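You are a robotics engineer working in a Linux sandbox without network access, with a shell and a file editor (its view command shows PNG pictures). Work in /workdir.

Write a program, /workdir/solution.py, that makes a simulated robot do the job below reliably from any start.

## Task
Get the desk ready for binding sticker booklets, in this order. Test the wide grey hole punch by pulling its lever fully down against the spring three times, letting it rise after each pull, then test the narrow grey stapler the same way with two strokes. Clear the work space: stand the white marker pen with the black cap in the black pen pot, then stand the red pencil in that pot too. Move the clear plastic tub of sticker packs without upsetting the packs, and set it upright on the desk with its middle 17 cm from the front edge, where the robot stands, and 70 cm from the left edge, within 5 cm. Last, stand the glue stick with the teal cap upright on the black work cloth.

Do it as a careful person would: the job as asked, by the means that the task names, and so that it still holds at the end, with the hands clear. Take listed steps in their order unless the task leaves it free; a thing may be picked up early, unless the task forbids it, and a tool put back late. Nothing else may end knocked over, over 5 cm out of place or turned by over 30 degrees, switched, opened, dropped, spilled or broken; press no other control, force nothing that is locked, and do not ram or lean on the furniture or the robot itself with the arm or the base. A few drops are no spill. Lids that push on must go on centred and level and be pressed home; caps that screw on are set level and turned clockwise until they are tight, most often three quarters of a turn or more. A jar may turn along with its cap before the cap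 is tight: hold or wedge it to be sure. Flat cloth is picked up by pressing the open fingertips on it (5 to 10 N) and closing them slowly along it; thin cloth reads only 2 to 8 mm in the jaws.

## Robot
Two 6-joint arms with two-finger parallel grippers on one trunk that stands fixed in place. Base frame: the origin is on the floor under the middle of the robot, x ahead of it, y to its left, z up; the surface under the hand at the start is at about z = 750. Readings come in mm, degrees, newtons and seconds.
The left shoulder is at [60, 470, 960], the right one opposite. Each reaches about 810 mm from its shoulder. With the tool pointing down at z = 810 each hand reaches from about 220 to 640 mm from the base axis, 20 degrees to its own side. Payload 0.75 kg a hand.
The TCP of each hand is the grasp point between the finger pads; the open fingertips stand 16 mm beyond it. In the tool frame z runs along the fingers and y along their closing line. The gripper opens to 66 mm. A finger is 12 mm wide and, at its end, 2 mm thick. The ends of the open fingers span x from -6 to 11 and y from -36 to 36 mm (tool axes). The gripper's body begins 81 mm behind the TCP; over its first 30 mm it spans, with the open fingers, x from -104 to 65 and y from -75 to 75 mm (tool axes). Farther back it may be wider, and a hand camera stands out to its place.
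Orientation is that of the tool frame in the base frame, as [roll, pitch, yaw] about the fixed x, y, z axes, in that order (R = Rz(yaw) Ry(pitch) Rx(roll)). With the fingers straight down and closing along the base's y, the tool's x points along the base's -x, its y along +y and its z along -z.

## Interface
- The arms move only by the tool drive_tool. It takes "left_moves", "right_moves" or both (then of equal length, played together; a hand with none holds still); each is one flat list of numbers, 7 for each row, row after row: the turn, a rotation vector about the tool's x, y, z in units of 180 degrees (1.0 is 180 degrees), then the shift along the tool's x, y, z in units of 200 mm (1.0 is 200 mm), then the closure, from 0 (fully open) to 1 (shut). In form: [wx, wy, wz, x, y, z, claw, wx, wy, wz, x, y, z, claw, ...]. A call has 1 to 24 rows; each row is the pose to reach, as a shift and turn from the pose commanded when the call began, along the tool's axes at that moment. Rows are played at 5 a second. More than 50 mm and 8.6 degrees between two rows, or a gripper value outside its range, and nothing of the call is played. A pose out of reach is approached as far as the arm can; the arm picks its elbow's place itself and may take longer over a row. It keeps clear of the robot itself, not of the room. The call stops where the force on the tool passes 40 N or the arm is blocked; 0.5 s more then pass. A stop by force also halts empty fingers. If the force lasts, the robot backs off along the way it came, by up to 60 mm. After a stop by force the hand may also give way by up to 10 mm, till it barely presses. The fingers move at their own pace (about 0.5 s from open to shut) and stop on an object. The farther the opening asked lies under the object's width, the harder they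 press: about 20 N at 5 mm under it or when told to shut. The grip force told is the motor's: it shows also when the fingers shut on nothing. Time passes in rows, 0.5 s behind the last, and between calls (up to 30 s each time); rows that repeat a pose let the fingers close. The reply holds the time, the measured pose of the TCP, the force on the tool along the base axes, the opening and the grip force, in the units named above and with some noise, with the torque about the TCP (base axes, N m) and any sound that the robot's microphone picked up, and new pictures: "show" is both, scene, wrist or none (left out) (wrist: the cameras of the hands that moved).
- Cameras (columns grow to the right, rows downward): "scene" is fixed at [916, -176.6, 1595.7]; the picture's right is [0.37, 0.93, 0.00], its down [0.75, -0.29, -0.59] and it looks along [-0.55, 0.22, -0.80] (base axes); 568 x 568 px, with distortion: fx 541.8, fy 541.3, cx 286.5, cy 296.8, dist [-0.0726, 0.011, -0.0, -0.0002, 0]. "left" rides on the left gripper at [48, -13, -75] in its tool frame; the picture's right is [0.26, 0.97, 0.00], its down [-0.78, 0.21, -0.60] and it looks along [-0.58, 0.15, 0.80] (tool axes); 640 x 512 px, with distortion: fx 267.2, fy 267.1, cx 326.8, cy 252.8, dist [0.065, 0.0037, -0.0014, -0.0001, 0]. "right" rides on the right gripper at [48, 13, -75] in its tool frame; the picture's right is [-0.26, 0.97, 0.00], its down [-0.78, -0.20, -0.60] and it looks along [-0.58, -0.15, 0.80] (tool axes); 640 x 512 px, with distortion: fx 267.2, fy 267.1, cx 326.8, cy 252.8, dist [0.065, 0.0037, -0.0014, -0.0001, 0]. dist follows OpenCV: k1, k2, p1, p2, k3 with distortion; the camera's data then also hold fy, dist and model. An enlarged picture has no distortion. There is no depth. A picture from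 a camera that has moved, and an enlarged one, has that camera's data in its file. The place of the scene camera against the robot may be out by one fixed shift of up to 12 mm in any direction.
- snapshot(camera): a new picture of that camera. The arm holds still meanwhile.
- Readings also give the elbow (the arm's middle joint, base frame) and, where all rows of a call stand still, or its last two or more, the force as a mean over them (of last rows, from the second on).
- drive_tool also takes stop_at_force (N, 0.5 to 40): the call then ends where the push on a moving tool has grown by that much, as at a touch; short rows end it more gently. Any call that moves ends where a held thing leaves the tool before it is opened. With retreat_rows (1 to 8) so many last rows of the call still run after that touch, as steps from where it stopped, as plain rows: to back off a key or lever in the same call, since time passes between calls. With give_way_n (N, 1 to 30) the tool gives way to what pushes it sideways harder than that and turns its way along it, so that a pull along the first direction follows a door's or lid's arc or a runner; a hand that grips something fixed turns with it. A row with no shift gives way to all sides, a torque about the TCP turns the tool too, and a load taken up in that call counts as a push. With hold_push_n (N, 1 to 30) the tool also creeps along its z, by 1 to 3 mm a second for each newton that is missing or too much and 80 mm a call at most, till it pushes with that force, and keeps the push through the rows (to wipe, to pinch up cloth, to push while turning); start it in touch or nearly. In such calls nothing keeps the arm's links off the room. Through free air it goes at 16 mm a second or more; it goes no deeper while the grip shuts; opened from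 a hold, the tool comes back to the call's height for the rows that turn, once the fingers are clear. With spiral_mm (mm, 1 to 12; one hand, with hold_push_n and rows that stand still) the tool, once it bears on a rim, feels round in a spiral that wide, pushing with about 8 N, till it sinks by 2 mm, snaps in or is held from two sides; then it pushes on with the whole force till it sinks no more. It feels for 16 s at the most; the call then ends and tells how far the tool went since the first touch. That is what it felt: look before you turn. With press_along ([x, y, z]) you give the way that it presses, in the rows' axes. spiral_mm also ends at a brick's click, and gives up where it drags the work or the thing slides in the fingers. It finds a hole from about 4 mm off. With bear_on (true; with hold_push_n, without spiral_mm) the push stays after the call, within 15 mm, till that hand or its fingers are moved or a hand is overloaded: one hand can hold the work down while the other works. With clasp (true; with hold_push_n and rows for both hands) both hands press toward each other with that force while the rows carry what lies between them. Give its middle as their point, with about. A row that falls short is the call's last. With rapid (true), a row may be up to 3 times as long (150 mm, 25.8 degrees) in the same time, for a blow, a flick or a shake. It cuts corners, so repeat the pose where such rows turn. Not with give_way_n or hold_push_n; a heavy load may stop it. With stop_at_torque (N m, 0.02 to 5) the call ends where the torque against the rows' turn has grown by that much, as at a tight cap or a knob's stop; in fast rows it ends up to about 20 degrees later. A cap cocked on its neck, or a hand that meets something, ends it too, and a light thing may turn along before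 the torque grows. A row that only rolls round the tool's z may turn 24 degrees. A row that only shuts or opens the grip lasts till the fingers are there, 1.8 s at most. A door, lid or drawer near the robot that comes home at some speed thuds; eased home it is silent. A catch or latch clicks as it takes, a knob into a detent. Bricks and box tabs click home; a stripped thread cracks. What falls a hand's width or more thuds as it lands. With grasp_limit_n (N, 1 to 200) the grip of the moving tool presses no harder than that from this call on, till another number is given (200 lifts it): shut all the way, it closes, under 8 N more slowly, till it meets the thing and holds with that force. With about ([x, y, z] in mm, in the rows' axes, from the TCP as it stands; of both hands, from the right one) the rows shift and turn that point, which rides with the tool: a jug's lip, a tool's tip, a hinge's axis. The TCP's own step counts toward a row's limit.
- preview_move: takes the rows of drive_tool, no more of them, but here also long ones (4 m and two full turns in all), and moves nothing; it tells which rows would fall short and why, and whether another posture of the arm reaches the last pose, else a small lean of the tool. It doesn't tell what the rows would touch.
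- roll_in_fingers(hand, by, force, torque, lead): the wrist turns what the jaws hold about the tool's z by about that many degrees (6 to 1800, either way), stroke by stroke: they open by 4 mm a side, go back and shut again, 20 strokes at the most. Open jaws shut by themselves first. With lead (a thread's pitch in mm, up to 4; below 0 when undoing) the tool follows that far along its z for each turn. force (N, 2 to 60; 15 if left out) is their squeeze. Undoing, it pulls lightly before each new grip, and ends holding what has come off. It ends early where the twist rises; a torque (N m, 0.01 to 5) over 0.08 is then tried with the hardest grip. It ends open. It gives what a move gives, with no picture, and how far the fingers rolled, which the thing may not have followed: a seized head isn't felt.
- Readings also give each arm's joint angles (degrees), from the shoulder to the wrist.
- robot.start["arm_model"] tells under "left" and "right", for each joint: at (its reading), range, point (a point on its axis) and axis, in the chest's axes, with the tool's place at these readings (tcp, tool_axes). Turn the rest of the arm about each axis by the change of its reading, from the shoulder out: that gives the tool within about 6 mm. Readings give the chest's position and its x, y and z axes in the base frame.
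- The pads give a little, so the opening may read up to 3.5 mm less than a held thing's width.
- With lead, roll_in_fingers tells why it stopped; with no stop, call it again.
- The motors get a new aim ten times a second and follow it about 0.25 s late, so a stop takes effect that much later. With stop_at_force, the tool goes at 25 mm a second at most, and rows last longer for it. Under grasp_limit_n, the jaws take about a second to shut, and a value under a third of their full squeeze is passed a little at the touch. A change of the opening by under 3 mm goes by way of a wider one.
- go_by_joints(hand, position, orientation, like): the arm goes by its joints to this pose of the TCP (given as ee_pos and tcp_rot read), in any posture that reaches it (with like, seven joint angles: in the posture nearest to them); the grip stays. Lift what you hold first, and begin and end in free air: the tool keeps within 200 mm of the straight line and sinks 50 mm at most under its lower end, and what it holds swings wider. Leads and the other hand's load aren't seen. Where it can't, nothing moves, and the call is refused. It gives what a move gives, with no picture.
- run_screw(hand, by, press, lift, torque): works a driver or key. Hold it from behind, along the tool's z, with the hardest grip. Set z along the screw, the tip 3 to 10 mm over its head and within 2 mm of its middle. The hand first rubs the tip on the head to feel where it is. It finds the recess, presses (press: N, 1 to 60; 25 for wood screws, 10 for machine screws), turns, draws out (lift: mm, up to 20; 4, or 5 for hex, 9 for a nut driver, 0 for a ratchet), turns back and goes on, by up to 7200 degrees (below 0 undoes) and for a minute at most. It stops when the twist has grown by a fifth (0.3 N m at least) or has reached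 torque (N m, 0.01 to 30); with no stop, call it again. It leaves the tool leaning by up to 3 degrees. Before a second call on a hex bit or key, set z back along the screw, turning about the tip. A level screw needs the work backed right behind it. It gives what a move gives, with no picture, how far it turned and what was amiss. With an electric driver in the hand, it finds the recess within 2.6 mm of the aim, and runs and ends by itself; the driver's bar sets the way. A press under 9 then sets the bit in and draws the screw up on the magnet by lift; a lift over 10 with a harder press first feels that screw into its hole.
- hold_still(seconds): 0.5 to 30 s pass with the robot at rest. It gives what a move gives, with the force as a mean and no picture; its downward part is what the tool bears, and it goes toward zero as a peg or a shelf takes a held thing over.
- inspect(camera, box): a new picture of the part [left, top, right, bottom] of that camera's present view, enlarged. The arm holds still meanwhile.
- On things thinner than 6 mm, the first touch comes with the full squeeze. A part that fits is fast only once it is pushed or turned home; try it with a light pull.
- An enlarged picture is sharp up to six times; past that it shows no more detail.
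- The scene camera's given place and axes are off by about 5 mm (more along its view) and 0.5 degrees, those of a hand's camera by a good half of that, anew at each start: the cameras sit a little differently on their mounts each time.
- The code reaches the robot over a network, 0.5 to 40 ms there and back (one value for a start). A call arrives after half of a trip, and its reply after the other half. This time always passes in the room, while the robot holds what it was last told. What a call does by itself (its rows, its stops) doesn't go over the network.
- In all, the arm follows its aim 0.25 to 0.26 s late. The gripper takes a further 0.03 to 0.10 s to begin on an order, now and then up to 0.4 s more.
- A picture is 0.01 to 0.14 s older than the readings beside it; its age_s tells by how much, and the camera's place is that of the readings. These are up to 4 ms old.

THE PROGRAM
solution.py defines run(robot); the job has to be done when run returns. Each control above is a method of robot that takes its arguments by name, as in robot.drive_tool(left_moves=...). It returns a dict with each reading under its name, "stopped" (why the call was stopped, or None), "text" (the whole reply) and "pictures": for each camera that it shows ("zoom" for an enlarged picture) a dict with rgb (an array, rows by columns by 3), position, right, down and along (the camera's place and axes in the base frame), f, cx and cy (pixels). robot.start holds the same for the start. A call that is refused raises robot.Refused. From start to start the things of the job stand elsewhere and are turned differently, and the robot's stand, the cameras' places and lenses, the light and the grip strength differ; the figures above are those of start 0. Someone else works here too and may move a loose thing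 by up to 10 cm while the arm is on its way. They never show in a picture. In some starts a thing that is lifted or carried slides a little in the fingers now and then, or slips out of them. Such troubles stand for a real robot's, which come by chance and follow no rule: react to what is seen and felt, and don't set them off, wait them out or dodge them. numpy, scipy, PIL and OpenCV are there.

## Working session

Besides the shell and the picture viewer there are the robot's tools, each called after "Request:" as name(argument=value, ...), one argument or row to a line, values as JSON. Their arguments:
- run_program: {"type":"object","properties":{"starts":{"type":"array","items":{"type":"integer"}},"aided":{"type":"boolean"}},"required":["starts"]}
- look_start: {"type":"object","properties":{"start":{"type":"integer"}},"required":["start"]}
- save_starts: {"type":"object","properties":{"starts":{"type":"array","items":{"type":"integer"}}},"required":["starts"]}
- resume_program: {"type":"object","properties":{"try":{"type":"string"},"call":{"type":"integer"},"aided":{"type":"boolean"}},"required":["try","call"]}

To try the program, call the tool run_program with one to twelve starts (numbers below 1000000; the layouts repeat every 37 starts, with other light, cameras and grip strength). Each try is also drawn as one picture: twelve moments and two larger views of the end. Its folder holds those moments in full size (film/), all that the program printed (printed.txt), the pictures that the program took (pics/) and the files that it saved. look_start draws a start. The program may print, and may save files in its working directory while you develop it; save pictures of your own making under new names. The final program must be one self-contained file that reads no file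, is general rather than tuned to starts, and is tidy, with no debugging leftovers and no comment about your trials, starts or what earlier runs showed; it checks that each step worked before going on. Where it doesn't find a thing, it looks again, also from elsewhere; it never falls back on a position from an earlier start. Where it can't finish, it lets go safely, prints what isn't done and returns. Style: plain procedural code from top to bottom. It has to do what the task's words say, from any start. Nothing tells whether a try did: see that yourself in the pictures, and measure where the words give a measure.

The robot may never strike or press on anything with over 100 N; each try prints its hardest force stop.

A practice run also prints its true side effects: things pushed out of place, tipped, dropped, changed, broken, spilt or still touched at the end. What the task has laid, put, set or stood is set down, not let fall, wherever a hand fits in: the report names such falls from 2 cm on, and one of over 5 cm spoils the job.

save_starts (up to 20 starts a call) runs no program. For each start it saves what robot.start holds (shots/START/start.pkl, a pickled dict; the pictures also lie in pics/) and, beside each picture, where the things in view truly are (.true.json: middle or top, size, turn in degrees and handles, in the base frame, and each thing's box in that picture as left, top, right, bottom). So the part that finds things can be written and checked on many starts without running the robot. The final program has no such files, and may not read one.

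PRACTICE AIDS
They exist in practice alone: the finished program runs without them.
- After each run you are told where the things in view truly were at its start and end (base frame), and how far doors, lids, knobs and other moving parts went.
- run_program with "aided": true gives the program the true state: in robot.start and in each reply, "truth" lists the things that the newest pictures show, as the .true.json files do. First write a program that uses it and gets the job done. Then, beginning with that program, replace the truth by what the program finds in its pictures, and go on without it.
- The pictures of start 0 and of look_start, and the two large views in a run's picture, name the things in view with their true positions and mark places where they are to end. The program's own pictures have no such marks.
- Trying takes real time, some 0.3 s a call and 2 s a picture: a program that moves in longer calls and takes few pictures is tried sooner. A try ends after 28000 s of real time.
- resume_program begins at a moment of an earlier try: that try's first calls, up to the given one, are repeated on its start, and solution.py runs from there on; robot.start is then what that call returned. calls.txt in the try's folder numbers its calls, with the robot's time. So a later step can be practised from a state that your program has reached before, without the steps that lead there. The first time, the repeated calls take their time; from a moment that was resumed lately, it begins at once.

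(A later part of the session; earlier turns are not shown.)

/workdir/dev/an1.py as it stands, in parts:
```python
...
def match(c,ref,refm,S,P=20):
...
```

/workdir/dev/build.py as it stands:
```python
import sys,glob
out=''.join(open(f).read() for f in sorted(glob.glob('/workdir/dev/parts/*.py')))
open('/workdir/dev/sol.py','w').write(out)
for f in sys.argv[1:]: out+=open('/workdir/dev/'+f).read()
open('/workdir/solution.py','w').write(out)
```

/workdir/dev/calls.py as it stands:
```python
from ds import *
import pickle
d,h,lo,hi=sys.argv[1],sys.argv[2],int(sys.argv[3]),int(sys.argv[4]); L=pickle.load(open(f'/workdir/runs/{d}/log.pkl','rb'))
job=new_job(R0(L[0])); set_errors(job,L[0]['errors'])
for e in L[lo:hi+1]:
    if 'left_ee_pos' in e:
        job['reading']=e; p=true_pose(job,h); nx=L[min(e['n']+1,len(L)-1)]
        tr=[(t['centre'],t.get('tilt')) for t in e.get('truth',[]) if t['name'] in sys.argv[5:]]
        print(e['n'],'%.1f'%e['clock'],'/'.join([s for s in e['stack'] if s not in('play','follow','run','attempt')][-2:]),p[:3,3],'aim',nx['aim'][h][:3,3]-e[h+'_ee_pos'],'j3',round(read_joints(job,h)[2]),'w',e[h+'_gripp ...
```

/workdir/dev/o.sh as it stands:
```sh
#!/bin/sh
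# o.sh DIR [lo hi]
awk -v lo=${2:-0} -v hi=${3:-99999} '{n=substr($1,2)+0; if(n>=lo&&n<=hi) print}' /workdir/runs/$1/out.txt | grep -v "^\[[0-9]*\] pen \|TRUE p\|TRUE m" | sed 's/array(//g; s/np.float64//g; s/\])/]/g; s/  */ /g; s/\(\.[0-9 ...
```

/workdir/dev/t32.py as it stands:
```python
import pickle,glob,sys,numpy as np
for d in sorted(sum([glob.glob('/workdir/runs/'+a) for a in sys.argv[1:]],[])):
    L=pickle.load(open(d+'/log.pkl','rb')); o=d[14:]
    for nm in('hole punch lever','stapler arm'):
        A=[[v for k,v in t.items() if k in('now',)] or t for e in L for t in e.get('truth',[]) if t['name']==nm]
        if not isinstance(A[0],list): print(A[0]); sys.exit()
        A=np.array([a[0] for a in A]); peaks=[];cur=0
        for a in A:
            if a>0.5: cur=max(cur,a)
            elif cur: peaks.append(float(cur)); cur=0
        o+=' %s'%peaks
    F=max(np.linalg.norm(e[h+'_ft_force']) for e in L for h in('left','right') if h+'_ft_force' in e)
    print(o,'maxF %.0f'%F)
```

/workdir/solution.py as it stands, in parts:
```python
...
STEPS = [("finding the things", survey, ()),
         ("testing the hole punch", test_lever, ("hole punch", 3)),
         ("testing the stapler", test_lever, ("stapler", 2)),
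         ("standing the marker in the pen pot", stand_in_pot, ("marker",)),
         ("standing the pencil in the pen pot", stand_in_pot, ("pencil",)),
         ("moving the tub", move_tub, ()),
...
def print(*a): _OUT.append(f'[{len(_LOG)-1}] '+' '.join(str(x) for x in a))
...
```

```bash
cd /workdir/dev; ./o.sh 026_start113 0 60 | cut -c1-200 | head -30; python3 calls.py 026_start113 left 8 45 pencil | cut -c1-150; python3 build.py logger.py; cat parts/50_finding.py
```

```text
[2] fit ['pencil'] [182.6 370.9 754. ] 115 [0.87, 0.79, 0.48, 0.0]
[7] fit ['pen pot'] [526.8 507.7 750. ] 0 [0.93, 0.3, 0.66, 0.93]
[7] top red marker [ 9.4 12. 139.2] [ 0.6 -0.2 -57.3] 1.04
[14] fit ['pencil'] [182.3 365.1 754. ] 116 [0.93, 0.79, 0.68, 0.93]
[20] fit ['pencil'] [188.8 366.2 754. ] 111 [0.73, 0.52, 0.64, 0.7]
[20] last look pencil [ 0. 0. -5.1] [-1.9 -6.3 0. ] 0.69 0.73
[29] fit ['pencil'] [235.5 389.8 754. ] 119 [0.86, 0.63, 0.63, 0.87]
[36] fit ['pencil'] [236.9 388. 754. ] 119 [0.85, 0.77, 0.56, 0.85]
[36] last look pencil [ 0. 0. -0.1] [-2.3 -0.4 0. ] 0.82 0.85
[39] take pencil ([-0.1, -0.8, -0. ], [-4.6, 1.6, -5.3]) 5.4 [-8.5, 2.1, 3.0]
[47] down ([ 0.1, -0.2, -0.8], [-0.2, -1.1, -2.4]) [4.4, 0.4, 11.9]
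[47] TRUE sticker tub [589.0, 127.0, 783.0] yaw -135.0 tilt 0 [750.0, 816.0]
[47] TRUE glue stick [300.0, -161.0, 798.0] yaw 136.0 tilt 0 [750.0, 847.0]
[54] fit ['pencil'] [276.6 407.4 754. ] 121 [0.88, 0.69, 0.68, 0.88]
[59] fit ['pencil'] [276.9 407.8 754. ] 121 [0.89, 0.72, 0.65, 0.89]
[59] last look pencil [ 0. 0. -0.4] [ 0.2 -0.4 0. ] 0.87 0.89
8 385.2 park/travel [ 284.8  623.2 1051.4] aim [-3.9 -1.4  4.2] j3 110 w 28.1 F [3.4, 1.8, -1.3]  ([178.0, 369.0, 754.0], 126) ([506.0, 532.0, 839.0],
9 389.3 park/travel [ 284.7  623.2 1051.8] aim [-3.8 -1.4  3.8] j3 110 w 28.1 F [3.9, 1.7, -1.3]  ([178.0, 369.0, 754.0], 126) ([506.0, 532.0, 839.0],
10 390.6 open_fingers/set_fingers [ 284.5  623.4 1051.9] aim [-3.6 -1.6  3.7] j3 110 w 66.0 F [5.6, 2.4, 0.1]  ([178.0, 369.0, 754.0], 126) ([506.0, 5
11 393.8 approach/travel [323.9 421.4 915.1] aim [-4.7 -2.6 -7. ] j3 125 w 66.0 F [0.7, 1.9, 6.7]  ([178.0, 369.0, 754.0], 126) ([506.0, 532.0, 839.0]
12 396.7 approach/travel [209.1 303.8 820.4] aim [-7.8 -1.3 -3. ] j3 139 w 66.0 F [-3.4, 1.5, 4.4]  ([178.0, 369.0, 754.0], 126) ([506.0, 532.0, 839.0
15 398.9 reach_down/set_fingers [208.7 303.7 820.2] aim [-7.5 -1.2 -2.8] j3 139 w 28.0 F [0.7, 1.2, 3.2]  ([178.0, 369.0, 754.0], 126) ([506.0, 532.0,
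16 400.6 reach_down/move [208.8 294.8 781.3] aim [-4.4 -2.4 -3.3] j3 139 w 28.0 F [-6.7, 4.0, 7.5]  ([178.0, 369.0, 754.0], 126)
17 401.9 move/settle [207.6 295.6 778.8] aim [-9.7  0.4 -2.8] j3 139 w 28.0 F [-0.1, -0.7, 4.8]  ([178.0, 369.0, 754.0], 126)
18 403.2 move/settle [206.8 297.4 779. ] aim [-5.1 -1.5  2.9] j3 139 w 28.0 F [7.5, -3.7, -9.7]  ([178.0, 369.0, 754.0], 126)
21 406.0 reach_down/move [208.4 295.6 767.4] aim [-5.3 -2.2 -3.3] j3 138 w 28.0 F [-5.9, 4.2, 8.2]  ([178.0, 369.0, 754.0], 126)
22 410.0 rake_out/move [270.  324.9 768.1] aim [-4.8  0.6 -4.9] j3 129 w 28.0 F [-11.4, 1.5, 8.8]  ([229.0, 393.0, 754.0], 90) ([542.0, 478.0, 839.0],
23 412.1 rake_out/move [258.9 321.7 814.8] aim [-6.  -0.8  3.8] j3 130 w 28.0 F [11.0, -2.9, -10.3]  ([229.0, 393.0, 754.0], 94) ([542.0, 478.0, 839.0
24 417.1 park/travel [ 282.5  621.7 1046.6] aim [-3.6 -0.8  8.5] j3 111 w 28.0 F [2.1, 0.4, -8.6]  ([229.0, 393.0, 754.0], 94) ([506.0, 532.0, 839.0],
26 419.6 open_fingers/set_fingers [ 282.   622.3 1048.6] aim [-3.1 -1.4  6.5] j3 110 w 65.7 F [1.8, 2.2, -6.3]  ([229.0, 393.0, 754.0], 94) ([506.0, 5
27 424.3 approach/travel [243.1 383.8 819.7] aim [-8.7 -0.6 -3.8] j3 144 w 65.7 F [3.0, -0.1, 5.7]  ([229.0, 393.0, 754.0], 94) ([506.0, 532.0, 839.0]
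30 426.8 reach_down/set_fingers [242.3 383.2 819.4] aim [-7.9  0.  -3.5] j3 144 w 27.9 F [-2.2, 0.2, 4.6]  ([229.0, 393.0, 754.0], 94) ([506.0, 532.0,
31 428.6 reach_down/move [244.  381.1 779.4] aim [-8.8  1.  -4.2] j3 145 w 27.9 F [0.0, 0.0, 7.2]  ([229.0, 393.0, 754.0], 94) ([506.0, 532.0, 839.0],
32 430.0 move/settle [246.2 382.3 778.4] aim [-10.7   0.8  -4.2] j3 145 w 27.9 F [3.0, -0.9, 6.8]  ([229.0, 393.0, 754.0], 94) ([506.0, 532.0, 839.0],
33 431.3 move/settle [244.2 382.4 780.2] aim [-7.1 -1.   1.4] j3 145 w 27.9 F [9.9, -1.5, -10.6]  ([229.0, 393.0, 754.0], 94) ([506.0, 532.0, 839.0], 
34 432.6 move/settle [245.5 381.3 779. ] aim [-4.4 -1.1 -3.4] j3 145 w 27.9 F [-8.2, 3.1, 6.8]  ([229.0, 393.0, 754.0], 94) ([506.0, 532.0, 839.0], 83
37 435.8 reach_down/move [246.6 381.4 770.3] aim [-6.3 -0.4 -9.1] j3 145 w 26.5 F [-11.9, 6.6, 36.5]  ([229.0, 393.0, 754.0], 94) ([506.0, 532.0, 839.
38 436.7 reach_down/ease_off [246.2 381.2 770.5] aim [-3.2 -2.4 -4.5] j3 145 w 27.4 F [-13.3, 6.4, 16.3]  ([229.0, 393.0, 754.0], 94) ([506.0, 532.0, 
39 438.0 take/set_fingers [249.2 379.5 769.2] aim [-6.3 -0.9 -3.2] j3 145 w 5.4 F [-8.5, 2.1, 3.0]  ([234.0, 393.0, 754.0], 128) ([506.0, 532.0, 839.0
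40 439.9 lift/move [251.6 379.4 809.1] aim [-2.  -2.3  3.1] j3 144 w 5.4 F [-1.7, 0.2, -12.5]  ([236.0, 393.0, 793.0], 128) ([506.0, 532.0, 839.0], 83
41 441.7 carry/travel [287.  390.7 788.6] aim [-4.1  0.2 -3.7] j3 137 w 5.4 F [-9.8, -0.3, 5.1]  ([272.0, 404.0, 774.0], 127) ([506.0, 532.0, 839.0], 
42 443.0 travel/settle [289.8 392.  790. ] aim [ 0.2 -0.2  2.9] j3 136 w 5.4 F [0.0, -1.0, -8.7]  ([275.0, 406.0, 775.0], 128) ([506.0, 532.0, 839.0],
43 444.7 touch_down/move [289.3 392.1 784.6] aim [-9.2  0.4 -5.8] j3 137 w 5.4 F [2.4, -0.6, 7.4]  ([274.0, 406.0, 770.0], 128) ([506.0, 532.0, 839.0]
44 446.4 touch_down/move [289.5 391.7 777.9] aim [-4.4  0.1 -3.8] j3 137 w 5.4 F [-8.1, 1.2, 6.5]  ([274.0, 405.0, 763.0], 127) ([506.0, 532.0, 839.0]
45 448.0 touch_down/move [289.4 392.  772.4] aim [-9.9  0.9 -5.4] j3 137 w 5.4 F [3.5, -1.4, 6.5]  ([274.0, 405.0, 758.0], 127) ([506.0, 532.0, 839.0]


# ------------------------------------------------------------------------------------------ finding things

WORK_SPACE = (470, 0), (300, 660)


def sleeve(start, end, radius, count=6, around=8):
    """Points on a cylinder round the x axis."""
    angles = np.arange(count * around) * 2 * np.pi * (1 + 1 / (count * around)) / around
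    return np.c_[np.linspace(start, end, len(angles)), radius * np.cos(angles), radius * np.sin(angles)]


def flanks(start, end, radius):
    xs = np.arange(start, end, 4.0)
    return np.c_[xs, np.full(len(xs), radius)]


def outline(length, width, rounding, z, count=48):
    """Points round a level rectangle with these half sides, widened all round by the rounding."""
    angles = np.radians(np.arange(0, 360, 5) + 2.5)
    ways = np.c_[np.cos(angles), np.sin(angles)]
    corners = np.sign(ways) * [length, width] + rounding * ways
    corners = np.r_[corners, corners[:1]]
    along = np.r_[0, np.cumsum(np.linalg.norm(np.diff(corners, axis=0), axis=1))]
    spots = np.linspace(0, along[-1], count, endpoint=False)
    return np.c_[np.interp(spots, along, corners[:, 0]), np.interp(spots, along, corners[:, 1]), np.full(count, z)]


def sloped(points, rise):
    return points + points[:, :1] * rise * UP


def resting(height, yaws):
    return [frame((0, 0, DESK + height), turn_z(yaw)) for yaw in yaws]


STAPLER_ARM, STAPLER_ANVIL = frame((0, 0, 47), turn_y(-6)), outline(13, 6, 3, 10, 20) + [50, 0, 0]
# A look is a list of (colour, weight, points in the thing's own frame). Rods lie along their x axis, and the
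# levers rise toward +x. A footprint is the half length, half width, rounding and height of the thing as an obstacle,
# "rests" are its ways of lying on the desk, and "least" is the fit from which on it counts as seen. A rod is gripped
# at its "insets" from either end, with the fingertips "tip_height" over the desk.
KINDS = {
    "hole punch": {
        "look": [("light", 0.8, sloped(outline(39, 47, 4, 52, 40), 0.38)),
                 ("light", 0.2, sloped(outline(15, 22, 6, 56, 12), 0.38)),
                 ("light", -0.8, sloped(outline(47, 55, 5, 52, 40), 0.38)),
                 ("wood", -0.3, outline(42, 47, 6, 6, 32)), ("wood", 0.3, outline(48, 53, 10, 3, 32))],
        "rests": resting(0, range(0, 360, 10)), "footprint": (46, 51, 7, 76), "least": 0.6,
        "handle": (37, 0, 72), "stroke": 18.5},
    "stapler": {
        "look": [("light", 1.0, place(STAPLER_ARM, sleeve(-67, 59, 9, 5))),
                 ("light", -0.6, place(STAPLER_ARM, sleeve(-67, 59, 24, 5))),
                 ("light", -0.2, place(STAPLER_ARM, np.r_[sleeve(-87, -76, 6, 1), sleeve(69, 79, 6, 1)])),
                 ("dark", -0.33, STAPLER_ANVIL), ("dark", 0.33, STAPLER_ANVIL * [-1, 1, 1]),
                 ("wood", -0.3, outline(66, 10, 6, 5, 32)), ("wood", 0.3, outline(70, 14, 12, 3, 32))],
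        "rests": resting(0, range(0, 360, 6)), "footprint": (66, 10, 10, 60), "least": 0.55,
        "handle": (40, 0, 58), "stroke": 14.5},
    "marker": {
        "look": [("white", 0.7, sleeve(-15, 58, 5)), ("white", -0.5, sleeve(-15, 58, 14)),
                 ("white", -0.3, np.r_[sleeve(-32, -19, 4, 2), sleeve(62, 75, 4, 2)]),
                 ("dark", 0.45, np.r_[sleeve(-65, -20, 6, 4), sleeve(62, 66, 6, 1)]),
                 ("dark", -0.3, np.r_[sleeve(-65, -20, 14, 4), sleeve(-76, -70, 5, 1), sleeve(70, 76, 5, 1)]),
                 ("dark", -0.2, sleeve(78, 102, 4, 2)), ("wood", -0.5, sleeve(-62, -22, 4, 4))],
        "rests": resting(9, range(0, 360, 6)), "footprint": (60, 0, 10, 19), "least": 0.42,
        "length": 135.0, "radius": 9.0, "insets": {1: 8, -1: 10}, "tip_height": 1.0, "best_lean": 55, "good_grip": 60,
        "pot_lean": 0.0, "flanks": np.r_[flanks(-63, -20, 8.8), flanks(-15, 64, 8.3)],
        "held_look": [("dark", 0.6, np.r_[sleeve(-65, -20, 6, 4), sleeve(62, 66, 6, 1)]),
                      ("dark", -0.3, np.r_[sleeve(-65, -20, 14, 4), sleeve(-80, -72, 5, 1), sleeve(72, 80, 5, 1)]),
                      ("dark", -0.2, np.r_[sleeve(-13, -5, 5, 2), sleeve(48, 56, 5, 2)]),
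                      ("wood", -0.4, sleeve(-15, 58, 5)), ("light", 0.2, sleeve(-15, 58, 5))]},
    "pencil": {
        "look": [("red", 1.0, sleeve(-67, 62, 2)), ("red", -0.6, sleeve(-67, 62, 7)),
                 ("red", -0.3, np.r_[sleeve(-84, -71, 1.5, 2), sleeve(65, 75, 1.5, 2)]),
                 ("wood", -0.15, sleeve(65, 85, 2, 2)), ("wood", 0.15, sleeve(-92, -72, 2, 2))],
        "rests": resting(4, range(0, 360, 3)), "footprint": (82, 0, 5, 9), "least": 0.6,
        "length": 172.0, "radius": 4.0, "insets": {1: 16, -1: 27}, "tip_height": -1.0, "best_lean": 42,
        "good_grip": 33, "pot_lean": 3.5, "flanks": flanks(-67, 62, 3.7)},
    "glue stick": {
        "look": [("teal", 0.7, sleeve(10, 44, 8)), ("teal", -0.4, sleeve(10, 44, 19)),
                 ("teal", -0.2, np.r_[sleeve(-20, -4, 4, 2), sleeve(56, 70, 4, 2)]),
                 ("light", 0.3, sleeve(-46, 0, 8)), ("light", -0.15, sleeve(-46, 0, 19))],
        "rests": [frame((0, 0, DESK + 48.5), turn_y(-90))] + resting(12.5, range(0, 360, 10)),
        "footprint": (37, 0, 13, 26), "least": 0.35,
        "length": 97.0, "radius": 12.5, "insets": {1: 22}, "tip_height": 2.0, "best_lean": 45, "good_grip": 30},
    "pen pot": {
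        "look": [("dark", 0.5, np.r_[outline(0, 0, 36, 4, 24), outline(0, 0, 22, 4, 12)]),
                 ("dark", -0.5, outline(0, 0, 46, 3)), ("wood", -0.3, outline(0, 0, 38, 4)),
                 ("wood", 0.3, outline(0, 0, 46, 3)), ("wood", -0.8, outline(0, 0, 40, 96)),
                 ("wood", 0.8, outline(0, 0, 46, 96))],
        "rests": resting(0, [0]), "footprint": (0, 0, 45, 176), "least": 0.48},
    "tub": {
        "look": [("bright", 1.5, outline(89, 53.5, 19, 65, 80)), ("bright", -0.75, outline(89, 53.5, 25, 65, 80)),
                 ("bright", -0.75, outline(89, 53.5, 13, 65, 80)),
                 ("wood", -0.3, outline(80, 45, 15, 62)), ("wood", 0.3, outline(89, 53.5, 30, 62))],
        "rests": resting(0, range(0, 180, 3)), "footprint": (89, 53.5, 21, 72), "least": 0.35},
    "desk corner": {
        "look": [("wood", 1.0, np.array([[x, -y, 0] for a in range(15, 135, 10) for x, y in ((a, 8), (8, a))])),
                 ("wood", -1.0, np.array([[x, -y, 0] for a in range(-5, 135, 10) for x, y in ((a, -8), (-8, a))]))],
        "rests": resting(0, [0]), "least": 0.72},
}


def likeness(views, look_of, poses):
    """How well the pictures show this look at each of the poses."""
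    total = 0
    for colour, weight, points in look_of:
        placed = np.einsum("nij,kj->nki", poses[:, :3, :3], points) + poses[:, None, :3, 3]
        values, counts = gather(views, colour, placed)
        total = total + weight * values.mean(1) / np.maximum(np.minimum(counts, 1).mean(1), 0.6)
    return total


def sharpness(views, profile, poses):
    """How clearly the colour changes across the outline of a rod, given as rows of x and radius, at each pose."""
    axis, total, count = poses[:, None, :3, 0], 0, 0
    middles = poses[:, None, :3, 3] + profile[:, :1] * axis
    for view in views:
        across = unit(np.cross(axis, middles - view["eye"][:3, 3]))
        for side in (across, -across):
            inner, outer = (project(view, middles + (profile[:, 1:] + step) * side) for step in (-0.9, 0.9))
            change = sample(view["logs"], inner) - sample(view["logs"], outer)
            shown = sample(view["open"], outer)
            total = total + (shown * np.tanh(np.linalg.norm(change, axis=-1) / 0.6)).sum(1)
            count = count + shown.sum(1)
    return total / np.maximum(count, len(profile))


def refine(worth, pose, spread, rounds=7):
    """Move a pose to where it is worth most. The spread is a turn and a shift along the base's axes."""
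    chance, mean, spread = np.random.default_rng(0), np.zeros(6), np.array(spread, float)

    def varied(steps):
        poses = np.tile(pose, (len(steps), 1, 1))
        poses[:, :3, :3] = Rotation.from_rotvec(steps[:, :3], degrees=True).as_matrix() @ pose[:3, :3]
        poses[:, :3, 3] += steps[:, 3:]
        return poses

    for _ in range(rounds):
        steps = mean + spread * chance.standard_normal((60 * np.count_nonzero(spread), 6))
        best = steps[np.argsort(-worth(varied(steps)))[:len(steps) // 9]]
        mean, spread = best.mean(0), 0.75 * best.std(0) + 0.25 * spread
    return varied(mean[None])[0], worth(varied(mean[None]))[0]


def settle_on_desk(views, kind, pose):
    turning = 3.0 if len(kind["rests"]) > 1 and not stands(pose) else 0.0
    return refine(partial(likeness, views, kind["look"]), pose, (0, 0, turning, 4, 4, 0))


def search(views, kind, middle, half):
    """A few rough resting poses, within a rectangle of the desk, at which the pictures may show a thing."""
    step, border = 3.0, 48
    xs, ys = (np.arange(m - h - border * step, m + h + border * step, step) for m, h in zip(middle, half))
    layers, best, rests = {}, -9.0, 0
    for k, rest in enumerate(kind["rests"]):
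        total = np.zeros((len(xs) - 2 * border, len(ys) - 2 * border), np.float32)
        for colour, weight, points in kind["look"]:
            for i, j, level in np.round(place(rest, points) / [step, step, 2 * step]).astype(int):
                if (colour, level) not in layers:
                    layers[colour, level] = gather(views, colour, level_grid(xs, ys, level * 2 * step))[0]
                total += weight / len(points) * layers[colour, level][border + i:i - border or None,
                                                                      border + j:j - border or None]
        best, rests = np.maximum(best, total), np.where(total > best, k, rests)
    found = []
    for _ in range(3):
        i, j = np.unravel_index(best.argmax(), best.shape)
        found.append(shifted(kind["rests"][rests[i, j]], [xs[i + border], ys[j + border], 0]))
        best[max(i - 6, 0):i + 7, max(j - 6, 0):j + 7] = -9
    return found


def best_fit(views, kind, middle, half, rough_views=None, before=None):
    """The resting pose at which the pictures show a thing, or None. A pose near the one before is preferred."""
    def worth(pose, fit):
        if before is None:
            return fit
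        turn, shift = difference(before, pose)
        flipped = np.linalg.norm(turn) > 100 and kind is not KINDS["tub"]
        return fit - 0.08 * (np.linalg.norm(shift) > 12) - 0.12 * flipped

    guesses = search(rough_views or views, kind, middle, half) + ([] if before is None else [before])
    fits = [settle_on_desk(views, kind, pose) for pose in guesses]
    pose, fit = max(fits, key=lambda found: worth(*found))
    TRACE("fit", [n for n in KINDS if KINDS[n] is kind], pose[:3, 3], round(heading(pose[:2, 0])), [round(float(f), 2) for _, f in fits])
    return pose if fit > kind["least"] else None


def stands(pose):
    return pose[2, 0] > 0.7


def note(job, name, pose):
    """Remember where a thing rests. The tub's y axis is kept toward the wall that faced the robot at first."""
    kind = KINDS[name]
    if name == "tub":
        pose = pose if pose[:3, 1] @ job["tub_front"] > 0 else pose @ frame(axes=turn_z(180))
        job["tub_front"] = pose[:3, 1]
    *shape, height = (0, 0, kind["radius"], kind["length"]) if stands(pose) else kind["footprint"]
    job["things"][name] = {"pose": pose, "block": (*pose[:2, 3], heading(pose[:2, 0]), *shape, DESK + height)}


def spot(job, name, views, rough_views=None, anywhere=False):
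    """Search the pictures for a thing, round its last place or all over the work space, and note where it is."""
    before = None if anywhere else where(job, name)
    area = WORK_SPACE if anywhere else (before[:2, 3], (125, 125))
    pose = best_fit(views, KINDS[name], *area, rough_views, before)
    if pose is not None:
        note(job, name, pose)
    return pose is not None


def where(job, name):
    return job["things"][name]["pose"]
```

```bash
cd /workdir; python3 - <<'E'
import glob,re,collections
C=collections.Counter()
for d in glob.glob('runs/*'):
    m=re.match(r'runs/(\d+)_start(\d+)',d)
    if m and int(m[1])>=17: C[int(m[2])%37]+=1
print([(l,C[l]) for l in range(37)])
E
tail -3 solution.py | cut -c1-80; grep -c "STEPS\[:\]" solution.py; df -h /workdir | tail -1; du -sh runs
```

```text
[(0, 1), (1, 1), (2, 3), (3, 2), (4, 1), (5, 2), (6, 1), (7, 1), (8, 1), (9, 1), (10, 1), (11, 1), (12, 1), (13, 1), (14, 1), (15, 1), (16, 1), (17, 2), (18, 1), (19, 1), (20, 1), (21, 1), (22, 1), (23, 2), (24, 1), (25, 1), (26, 2), (27, 1), (28, 2), (29, 1), (30, 2), (31, 1), (32, 0), (33, 1), (34, 0), (35, 2), (36, 1)]
    finally:
        j=_JOB['job']; _LOG[0]['errors']=np.concatenate([j['scene_error']]+[j[h]
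        _pickle.dump(_LOG,open('log.pkl','wb')); open('out.txt','w').write('\n'.
0
/dev/vda        252G  6.1G   76G   8% /
3.3G	runs
```

Request:
run_program(
  starts=[143,145,148,201,252,303],
  aided=true,
)

```text
start 143: the program ran to its end; ended at 471 s after 212 calls; force stops 0; side effects: none; picture: runs/027_start143/film.png
truly, at the start (base frame, mm): hole punch lever middle [280.0, -110.0, 808.0], turned to -0.0 degrees (shut 0.0, open 16.0); stapler arm middle [310.0, 69.0, 791.0], turned to -0.0 degrees (shut 0.0, open 9.0); marker pen middle [428.0, 179.0, 759.0], turned -83.0 degrees; pen pot top [458.0, 462.0, 754.0], turned 43.0 degrees; pencil middle [241.0, 279.0, 754.0], turned -78.0 degrees; sticker tub middle [589.0, 77.0, 783.0], turned -135.0 degrees; desk front strip top [225.0, 50.0, 750.0], turned -90.0 degrees; glue stick middle [322.0, -200.0, 798.0], turned 62.0 degrees; work cloth middle [517.0, -239.0, 751.0]; pencil middle [466.0, 431.0, 839.0], turned 105.0 degrees; pen middle [486.0, 455.0, 825.0], turned 163.0 degrees; marker pen middle [444.0, 452.0, 821.0], turned 150.0 degrees; pen middle [431.0, 471.0, 825.0], turned -21.0 degrees; pencil middle [450.0, 493.0, 839.0], turned -76.0 degrees; pen middle [479.0, 481.0, 825.0], turned -135.0 degrees; pen pot middle [458.0, 462.0, 799.0], turned 43.0 degrees
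truly, at the end (base frame, mm): hole punch lever middle [283.0, -110.0, 808.0], turned to -0.0 degrees (shut 0.0, open 16.0); stapler arm middle [311.0, 68.0, 791.0], turned to -0.0 degrees (shut 0.0, open 9.0); marker pen middle [457.0, 469.0, 821.0], turned 32.0 degrees; pen pot top [458.0, 462.0, 754.0], turned 43.0 degrees; pencil middle [169.0, 233.0, 754.0], turned -80.0 degrees; sticker tub middle [589.0, 77.0, 783.0], turned -135.0 degrees; desk front strip top [225.0, 50.0, 750.0], turned -90.0 degrees; glue stick middle [322.0, -200.0, 798.0], turned 62.0 degrees; work cloth middle [517.0, -239.0, 751.0]; pencil middle [450.0, 493.0, 839.0], turned -76.0 degrees; pen middle [431.0, 471.0, 825.0], turned -21.0 degrees; pen middle [479.0, 481.0, 825.0], turned -135.0 degrees; marker pen middle [444.0, 452.0, 821.0], turned 150.0 degrees; pencil middle [466.0, 431.0, 839.0], turned 105.0 degrees; pen middle [486.0, 455.0, 825.0], turned 163.0 degrees; pen pot middle [458.0, 462.0, 799.0], turned 43.0 degrees
truly, parts that move: hole punch lever turns from 0 (shut) to 16 (open) degrees: -0 at the start, -0 to 16 on the way, -0 at the end; stapler arm turns from 0 (shut) to 9 (open) degrees: -0 at the start, -0 to 6 on the way, -0 at the end; pen case lid turns from 0 (shut) to 115 (open) degrees: -0 at the start, -0 to -0 on the way, -0 at the end

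start 145: the program ran to its end; ended at 571 s after 273 calls; force stops 0; side effects: none; picture: runs/027_start145/film.png
truly, at the start (base frame, mm): hole punch lever middle [330.0, -110.0, 808.0], turned to -0.0 degrees (shut 0.0, open 16.0); stapler arm middle [360.0, 69.0, 791.0], turned to -0.0 degrees (shut 0.0, open 9.0); marker pen middle [457.0, 101.0, 759.0], turned -86.0 degrees; pen pot top [555.0, 295.0, 754.0], turned -152.0 degrees; pencil middle [304.0, 323.0, 754.0], turned 35.0 degrees; sticker tub middle [639.0, 77.0, 783.0], turned -135.0 degrees; desk front strip top [275.0, 50.0, 750.0], turned -90.0 degrees; glue stick middle [334.0, -239.0, 798.0], turned 48.0 degrees; work cloth middle [567.0, -239.0, 751.0]; hole punch middle [340.0, -110.0, 769.0], turned -90.0 degrees; stapler middle [360.0, 70.0, 766.0], turned -90.0 degrees; pen middle [530.0, 282.0, 825.0], turned 30.0 degrees; pencil middle [554.0, 263.0, 839.0], turned 89.0 degrees; pen middle [530.0, 309.0, 825.0], turned -32.0 degrees; pencil middle [556.0, 327.0, 839.0], turned -90.0 degrees; pen middle [579.0, 279.0, 825.0], turned 144.0 degrees
truly, at the end (base frame, mm): hole punch lever middle [332.0, -110.0, 808.0], turned to -0.0 degrees (shut 0.0, open 16.0); stapler arm middle [360.0, 68.0, 791.0], turned to -0.0 degrees (shut 0.0, open 9.0); marker pen middle [550.0, 294.0, 821.0], turned 9.0 degrees; pen pot top [555.0, 295.0, 754.0], turned -152.0 degrees; pencil middle [538.0, 267.0, 840.0], turned -128.0 degrees; sticker tub middle [312.0, 256.0, 783.0], turned -167.0 degrees; desk front strip top [275.0, 50.0, 750.0], turned -90.0 degrees; glue stick middle [520.0, -283.0, 800.0], turned 52.0 degrees; work cloth middle [567.0, -239.0,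 751.0]; pond sticker pack middle [311.0, 308.0, 770.0], turned -167.0 degrees; lilac sticker pack middle [309.0, 307.0, 768.0], turned -168.0 degrees; night sticker pack middle [308.0, 303.0, 770.0], turned -167.0 degrees; tulip sticker pack middle [307.0, 296.0, 775.0], turned -167.0 degrees; moon sticker pack middle [336.0, 300.0, 774.0], turned -168.0 degrees; rosebud sticker pack middle [303.0, 292.0, 776.0], turned -167.0 degrees; letter sheet middle [530.0, -815.0, 750.0]
truly, parts that move: hole punch lever turns from 0 (shut) to 16 (open) degrees: -0 at the start, -0 to 16 on the way, -0 at the end; stapler arm turns from 0 (shut) to 9 (open) degrees: -0 at the start, -0 to 9 on the way, -0 at the end; pen case lid turns from 0 (shut) to 115 (open) degrees: -0 at the start, -0 to -0 on the way, -0 at the end

start 148: the program ran to its end; ended at 600 s after 297 calls; force stops 0; side effects: none; picture: runs/027_start148/film.png
truly, at the start (base frame, mm): hole punch lever middle [330.0, -60.0, 808.0], turned to -0.0 degrees (shut 0.0, open 16.0); stapler arm middle [360.0, 119.0, 791.0], turned to -0.0 degrees (shut 0.0, open 9.0); marker pen middle [421.0, 214.0, 759.0], turned -102.0 degrees; pen pot top [524.0, 351.0, 754.0], turned -131.0 degrees; pencil middle [325.0, 366.0, 754.0], turned -59.0 degrees; sticker tub middle [639.0, 127.0, 783.0], turned -135.0 degrees; desk front strip top [275.0, 100.0, 750.0], turned -90.0 degrees; glue stick middle [332.0, -181.0, 798.0], turned 100.0 degrees; work cloth middle [567.0, -189.0, 751.0]; hole punch middle [340.0, -60.0, 769.0], turned -90.0 degrees; stapler middle [360.0, 120.0, 766.0], turned -90.0 degrees; pen middle [505.0, 330.0, 825.0], turned 51.0 degrees; pen middle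 [496.0, 355.0, 825.0], turned -11.0 degrees; pencil middle [535.0, 321.0, 839.0], turned 110.0 degrees; pencil middle [513.0, 381.0, 839.0], turned -69.0 degrees; pen middle [552.0, 345.0, 825.0], turned 165.0 degrees
truly, at the end (base frame, mm): hole punch lever middle [333.0, -60.0, 808.0], turned to -0.0 degrees (shut 0.0, open 16.0); stapler arm middle [360.0, 118.0, 791.0], turned to -0.0 degrees (shut 0.0, open 9.0); marker pen middle [513.0, 349.0, 821.0], turned 43.0 degrees; pencil middle [492.0, 340.0, 840.0], turned 27.0 degrees; sticker tub middle [324.0, 303.0, 783.0], turned -155.0 degrees; desk front strip top [275.0, 100.0, 750.0], turned -90.0 degrees; glue stick middle [495.0, -216.0, 800.0], turned 97.0 degrees; work cloth middle [567.0, -189.0, 751.0]; pond sticker pack middle [312.0, 354.0, 770.0], turned -155.0 degrees; lilac sticker pack middle [311.0, 352.0, 768.0], turned -155.0 degrees; moon sticker pack middle [339.0, 351.0, 774.0], turned -155.0 degrees; pencil middle [512.0, 381.0, 839.0], turned -67.0 degrees; night sticker pack middle [311.0, 349.0, 770.0], turned -155.0 degrees; tulip sticker pack middle [312.0, 341.0, 775.0], turned -155.0 degrees; rosebud sticker pack middle [309.0, 337.0, 776.0], turned -155.0 degrees; sprig sticker pack middle [314.0, 335.0, 775.0], turned -155.0 degrees
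truly, parts that move: hole punch lever turns from 0 (shut) to 16 (open) degrees: -0 at the start, -0 to 16 on the way, -0 at the end; stapler arm turns from 0 (shut) to 9 (open) degrees: -0 at the start, -0 to 9 on the way, -0 at the end; pen case lid turns from 0 (shut) to 115 (open) degrees: -0 at the start, -0 to -0 on the way, -0 at the end

start 201: the program ran to its end; ended at 568 s after 281 calls; force stops 0; side effects: none; picture: runs/027_start201/film.png
truly, at the start (base frame, mm): hole punch lever middle [330.0, -310.0, 808.0], turned to -0.0 degrees (shut 0.0, open 16.0); stapler arm middle [360.0, -131.0, 791.0], turned to -0.0 degrees (shut 0.0, open 9.0); marker pen middle [502.0, 62.0, 759.0], turned 161.0 degrees; pen pot top [505.0, 272.0, 754.0], turned -64.0 degrees; pencil middle [347.0, 105.0, 754.0], turned -116.0 degrees; sticker tub middle [639.0, -123.0, 783.0], turned -135.0 degrees; desk front strip top [275.0, -150.0, 750.0], turned -90.0 degrees; glue stick middle [370.0, -454.0, 798.0], turned 69.0 degrees; work cloth middle [567.0, -439.0, 751.0]; stapler middle [360.0, -130.0, 766.0], turned -90.0 degrees; hole punch middle [340.0, -310.0, 769.0], turned -90.0 degrees; pencil middle [473.0, 274.0, 839.0], turned -2.0 degrees; pen middle [490.0, 247.0, 825.0], turned 56.0 degrees; pen middle [517.0, 246.0, 825.0], turned 118.0 degrees; checked sticker pack middle [606.0, -110.0, 776.0], turned -135.0 degrees; pebble sticker pack middle [628.0, -148.0, 781.0], turned -135.0 degrees
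truly, at the end (base frame, mm): hole punch lever middle [334.0, -310.0, 808.0], turned to -0.0 degrees (shut 0.0, open 16.0); stapler arm middle [360.0, -133.0, 791.0], turned to -0.0 degrees (shut 0.0, open 9.0); marker pen middle [508.0, 268.0, 821.0], turned -75.0 degrees; pen pot top [505.0, 272.0, 754.0], turned -64.0 degrees; pencil middle [514.0, 302.0, 840.0], turned -122.0 degrees; sticker tub middle [321.0, 58.0, 783.0], turned -69.0 degrees; desk front strip top [275.0, -150.0, 750.0], turned -90.0 degrees; glue stick middle [541.0, -462.0, 800.0], turned 73.0 degrees; work cloth middle [567.0, -439.0, 751.0]; hole punch middle [345.0, -310.0, 769.0], turned -90.0 degrees
truly, parts that move: hole punch lever turns from 0 (shut) to 16 (open) degrees: -0 at the start, -0 to 16 on the way, -0 at the end; stapler arm turns from 0 (shut) to 9 (open) degrees: -0 at the start, -0 to 9 on the way, -0 at the end; pen case lid turns from 0 (shut) to 115 (open) degrees: -0 at the start, -0 to -0 on the way, -0 at the end

start 252: the program ran to its end; ended at 591 s after 294 calls; force stops 0; side effects: none; picture: runs/027_start252/film.png
truly, at the start (base frame, mm): hole punch lever middle [330.0, -110.0, 808.0], turned to -0.0 degrees (shut 0.0, open 16.0); stapler arm middle [360.0, 69.0, 791.0], turned to -0.0 degrees (shut 0.0, open 9.0); marker pen middle [454.0, 229.0, 759.0], turned -64.0 degrees; pen pot top [574.0, 302.0, 754.0], turned -123.0 degrees; pencil middle [321.0, 276.0, 754.0], turned 42.0 degrees; sticker tub middle [639.0, 77.0, 783.0], turned -135.0 degrees; desk front strip top [275.0, 50.0, 750.0], turned -90.0 degrees; glue stick middle [370.0, -245.0, 798.0], turned 67.0 degrees; work cloth middle [567.0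, -239.0, 751.0]; hole punch middle [340.0, -110.0, 769.0], turned -90.0 degrees; stapler middle [360.0, 70.0, 766.0], turned -90.0 degrees; pen middle [545.0, 302.0, 825.0], turned -3.0 degrees; pen middle [558.0, 279.0, 825.0], turned 59.0 degrees; pencil middle [559.0, 330.0, 839.0], turned -61.0 degrees; pencil middle [589.0, 273.0, 839.0], turned 118.0 degrees; marker pen middle [585.0, 315.0, 821.0], turned -17.0 degrees
truly, at the end (base frame, mm): hole punch lever middle [333.0, -110.0, 808.0], turned to -0.0 degrees (shut 0.0, open 16.0); stapler arm middle [360.0, 68.0, 791.0], turned to -0.0 degrees (shut 0.0, open 9.0); marker pen middle [575.0, 295.0, 821.0], turned 8.0 degrees; pen pot top [574.0, 302.0, 754.0], turned -123.0 degrees; pencil middle [571.0, 270.0, 840.0], turned -117.0 degrees; sticker tub middle [326.0, 255.0, 783.0], turned -150.0 degrees; desk front strip top [275.0, 50.0, 750.0], turned -90.0 degrees; glue stick middle [509.0, -266.0, 800.0], turned 71.0 degrees; work cloth middle [567.0, -239.0, 751.0]; pond sticker pack middle [309.0, 305.0, 769.0], turned -150.0 degrees; moon sticker pack middle [336.0, 304.0, 774.0], turned -150.0 degrees; lilac sticker pack middle [308.0, 302.0, 768.0], turned -150.0 degrees; night sticker pack middle [309.0, 298.0, 770.0], turned -150.0 degrees; tulip sticker pack middle [310.0, 291.0, 775.0], turned -150.0 degrees; rosebud sticker pack middle [308.0, 287.0, 776.0], turned -150.0 degrees; letter sheet middle [530.0, -815.0, 750.0]
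truly, parts that move: hole punch lever turns from 0 (shut) to 16 (open) degrees: -0 at the start, -0 to 16 on the way, -0 at the end; stapler arm turns from 0 (shut) to 9 (open) degrees: -0 at the start, -0 to 9 on the way, -0 at the end; pen case lid turns from 0 (shut) to 115 (open) degrees: -0 at the start, -0 to -0 on the way, -0 at the end; resin lamp switch slides from 0 (shut) to 12 (open) mm: 0 at the start, 0 to 0 on the way, 0 at the end

start 303: the program ran to its end; ended at 569 s after 278 calls; force stops 0; side effects: none; picture: runs/027_start303/film.png
truly, at the start (base frame, mm): hole punch lever middle [330.0, -110.0, 808.0], turned to -0.0 degrees (shut 0.0, open 16.0); stapler arm middle [360.0, 69.0, 791.0], turned to -0.0 degrees (shut 0.0, open 9.0); marker pen middle [513.0, 239.0, 759.0], turned 5.0 degrees; pen pot top [572.0, 466.0, 754.0], turned 44.0 degrees; pencil middle [335.0, 227.0, 754.0], turned -162.0 degrees; sticker tub middle [639.0, 77.0, 783.0], turned -135.0 degrees; desk front strip top [275.0, 50.0, 750.0], turned -90.0 degrees; glue stick middle [384.0, -206.0, 798.0], turned -102.0 degrees; work cloth middle [567.0, -239.0, 751.0]; hole punch middle [340.0, -110.0, 769.0], turned -90.0 degrees; pencil middle [580.0, 435.0, 839.0], turned 106.0 degrees; pen middle [545.0, 474.0, 825.0], turned -20.0 degrees; marker pen middle [559.0, 456.0, 821.0], turned 150.0 degrees; stapler middle [360.0, 70.0, 766.0], turned -90.0 degrees; pencil middle [564.0, 497.0, 839.0], turned -75.0 degrees; pen middle [600.0, 459.0, 825.0], turned 164.0 degrees
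truly, at the end (base frame, mm): hole punch lever middle [333.0, -110.0, 808.0], turned to -0.0 degrees (shut 0.0, open 16.0); stapler arm middle [360.0, 68.0, 791.0], turned to -0.0 degrees (shut 0.0, open 9.0); marker pen middle [571.0, 473.0, 821.0], turned 24.0 degrees; pencil middle [564.0, 434.0, 840.0], turned 70.0 degrees; sticker tub middle [324.0, 256.0, 783.0], turned -174.0 degrees; desk front strip top [275.0, 50.0, 750.0], turned -90.0 degrees; glue stick middle [517.0, -273.0, 800.0], turned -97.0 degrees; work cloth middle [567.0, -239.0, 751.0]; pencil middle [564.0, 496.0, 839.0], turned -74.0 degrees; pen middle [545.0, 474.0, 825.0], turned -20.0 degrees; marker pen middle [558.0, 455.0, 821.0], turned 151.0 degrees; pen middle [592.0, 484.0, 825.0], turned -132.0 degrees; pencil middle [581.0, 435.0, 839.0], turned 108.0 degrees; index card middle [490.0, 840.0, 751.0], turned -87.0 degrees; pen pot middle [572.0, 465.0, 799.0], turned 44.0 degrees; pen middle [600.0, 459.0, 824.0], turned 164.0 degrees
truly, parts that move: hole punch lever turns from 0 (shut) to 16 (open) degrees: -0 at the start, -0 to 16 on the way, -0 at the end; stapler arm turns from 0 (shut) to 9 (open) degrees: -0 at the start, -0 to 9 on the way, -0 at the end; pen case lid turns from 0 (shut) to 115 (open) degrees: -0 at the start, -0 to -0 on the way, -0 at the end
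```

```bash
cd /workdir/dev; python3 t32.py '027_*'; for d in ../runs/027_*; do echo "== $d"; grep -E "Trouble|CRASH|All done|Not done" $d/out.txt | head -8; done; ./o.sh 027_start143 0 175 | cut -c1-190 | grep -v -E "^\[[0-9]+\] (pen|top|pot|TRUE|held|at|stage) "
```

```text
027_start143 [16.0, 16.0, 16.0] [5.6, 6.0] maxF 31
027_start145 [16.0, 16.0, 16.0] [9.0, 9.0] maxF 28
027_start148 [16.0, 16.0, 16.0] [9.0, 9.0] maxF 29
027_start201 [16.0, 16.0, 16.0] [9.0, 9.0] maxF 32
027_start252 [16.0, 16.0, 16.0] [9.0, 9.0] maxF 26
027_start303 [16.0, 16.0, 16.0] [9.0, 9.0] maxF 31
== ../runs/027_start143
[160] Trouble: no hand gets at the pencil.
[170] Trouble: no hand gets at the pencil.
[180] Trouble: no hand gets at the pencil.
[190] Trouble: no hand gets at the pencil.
[200] Trouble: no hand gets at the pencil.
[210] Trouble: no hand gets at the pencil.
[212] Not done: standing the pencil in the pen pot, moving the tub, standing the glue stick on the cloth.
== ../runs/027_start145
[273] All done.
== ../runs/027_start148
[297] All done.
== ../runs/027_start201
[281] All done.
== ../runs/027_start252
[294] All done.
== ../runs/027_start303
[278] All done.
[37] fit ['hole punch'] [ 289.6 -110.1 750. ] 180 [1.0, 1.0, 0.74]
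[37] fit ['stapler'] [307.5 71.5 750. ] -93 [0.77, 0.64, 0.67]
[37] fit ['marker'] [428.8 182. 759. ] 97 [0.64, 0.14, 0.16]
[37] fit ['pencil'] [240. 277.2 754. ] 103 [0.65, 0.77, 0.44]
[37] fit ['pen pot'] [456.7 465. 750. ] 0 [0.62, 0.14, 0.28]
[37] fit ['tub'] [589.6 80.1 750. ] 45 [0.52, 0.3, 0.1]
[37] fit ['glue stick'] [ 323.8 -196.8 798.5] 0 [0.61, 0.17, 0.61]
[37] fit ['desk corner'] [ 95. 950. 750.] 0 [0.96, 0.81, 0.52]
[39] fit ['tub'] [591.6 76.9 750. ] 45 [0.48, 0.34, 0.36, 0.48]
[43] fit ['hole punch'] [ 288.7 -111.6 750. ] -180 [1.04, 1.04, 0.81, 1.04]
[46] fit ['hole punch'] [ 289.7 -108. 750. ] 178 [0.99, 0.99, 0.82, 0.99]
[46] last look hole punch [ 0. 0. -2.8] [-1.1 -3.6 0. ] 0.96 0.99
[50] press 20.21 22.0 [ -4.4 -1.2 -20.2] [0.5, 7.3, 22.0] None
[51] press 20.20 24.2 [ -4.3 -1.3 -20.2] [1.7, 7.1, 24.2] None
[56] press 20.12 20.1 [ -5.1 -0.5 -20.1] [0.9, 4.0, 20.1] None
[57] press 20.21 24.2 [ -5. -0.5 -20.2] [0.8, 3.5, 24.2] None
[62] press 20.12 19.0 [ -4.6 -0.3 -20.1] [-3.7, -0.2, 19.0] None
[63] press 20.21 23.5 [ -4.5 -0.4 -20.2] [-4.0, 1.7, 23.5] None
[70] fit ['tub'] [591.6 76.8 750. ] 45 [0.48, 0.32, 0.3, 0.48]
[74] fit ['stapler'] [309.4 69.9 750. ] -92 [0.88, 0.79, 0.83, 0.88]
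[77] fit ['stapler'] [307.9 68.6 750. ] -90 [0.9, 0.76, 0.83, 0.9]
[77] last look stapler [0. 0. 1.7] [ 1.4 -1.4 0. ] 0.86 0.9
[81] press 9.07 22.3 [ 0.5 3.3 -9.1] [-5.9, 8.1, 22.3] None
[86] press 9.55 25.5 [-0.3 1.7 -9.6] [1.5, -1.1, 25.5] None
[93] fit ['pencil'] [242.1 273.6 754. ] 103 [0.42, 0.37, 0.41, 0.38]
[94] fit ['tub'] [591.6 76.8 750. ] 45 [0.48, 0.33, 0.3, 0.48]
[100] fit ['pen pot'] [455.8 465. 750. ] 0 [0.97, 0.32, 0.97, 0.97]
[107] fit ['marker'] [429. 179.1 759. ] 96 [0.53, 0.32, 0.5, 0.54]
[112] fit ['marker'] [429.1 172.5 759. ] 93 [0.36, 0.3, 0.31, 0.36]
[112] last look marker [ 0. 0. -0.] [0. 0. 0.] 0.31 0.31
[114] take marker ([-0.3, 0.1, 0. ], [ 1.2, 2.2, -1. ]) 15.7 [-9.4, 3.0, 5.2]
[118] entry ((17.08), [0., 9., 0.], 19.0, 36) 1296
[122] fit ['pen pot'] [455.4 464.6 750. ] 0 [0.88, 0.88, 0.52, 0.88]
[135] bottom [ 0.3 -1.4 19.7] [1.2, -0.8, 5.9]
[143] fit ['pen pot'] [455.8 464.9 750. ] 0 [0.93, 0.56, 0.91, 0.93]
[147] fit ['pencil'] [242.3 273.6 754. ] 103 [0.58, 0.59, 0.42, 0.59]
[148] fit ['tub'] [591.6 76.8 750. ] 45 [0.47, 0.32, 0.3, 0.47]
[153] fit ['pen pot'] [455.6 465. 750. ] 0 [0.94, 0.64, 0.43, 0.94]
[160] fit ['pencil'] [171.7 202.9 754. ] -87 [0.48, 0.68, 0.66, 0.0]
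[160] Trouble: no hand gets at the pencil.
[160] 
[164] fit ['pencil'] [171.2 202.8 754. ] -88 [0.15, 0.15, 0.15, 0.0]
[165] fit ['tub'] [591.6 76.8 750. ] 45 [0.48, 0.32, 0.3, 0.48]
[170] fit ['pen pot'] [455.7 465. 750. ] 0 [0.96, 0.68, 0.65, 0.96]
[170] Trouble: no hand gets at the pencil.
[170] 
[174] fit ['pencil'] [171.2 202.8 754. ] -88 [0.15, 0.15, 0.15, 0.0]
[175] fit ['tub'] [591.6 76.8 750. ] 45 [0.47, 0.32, 0.3, 0.47]
```

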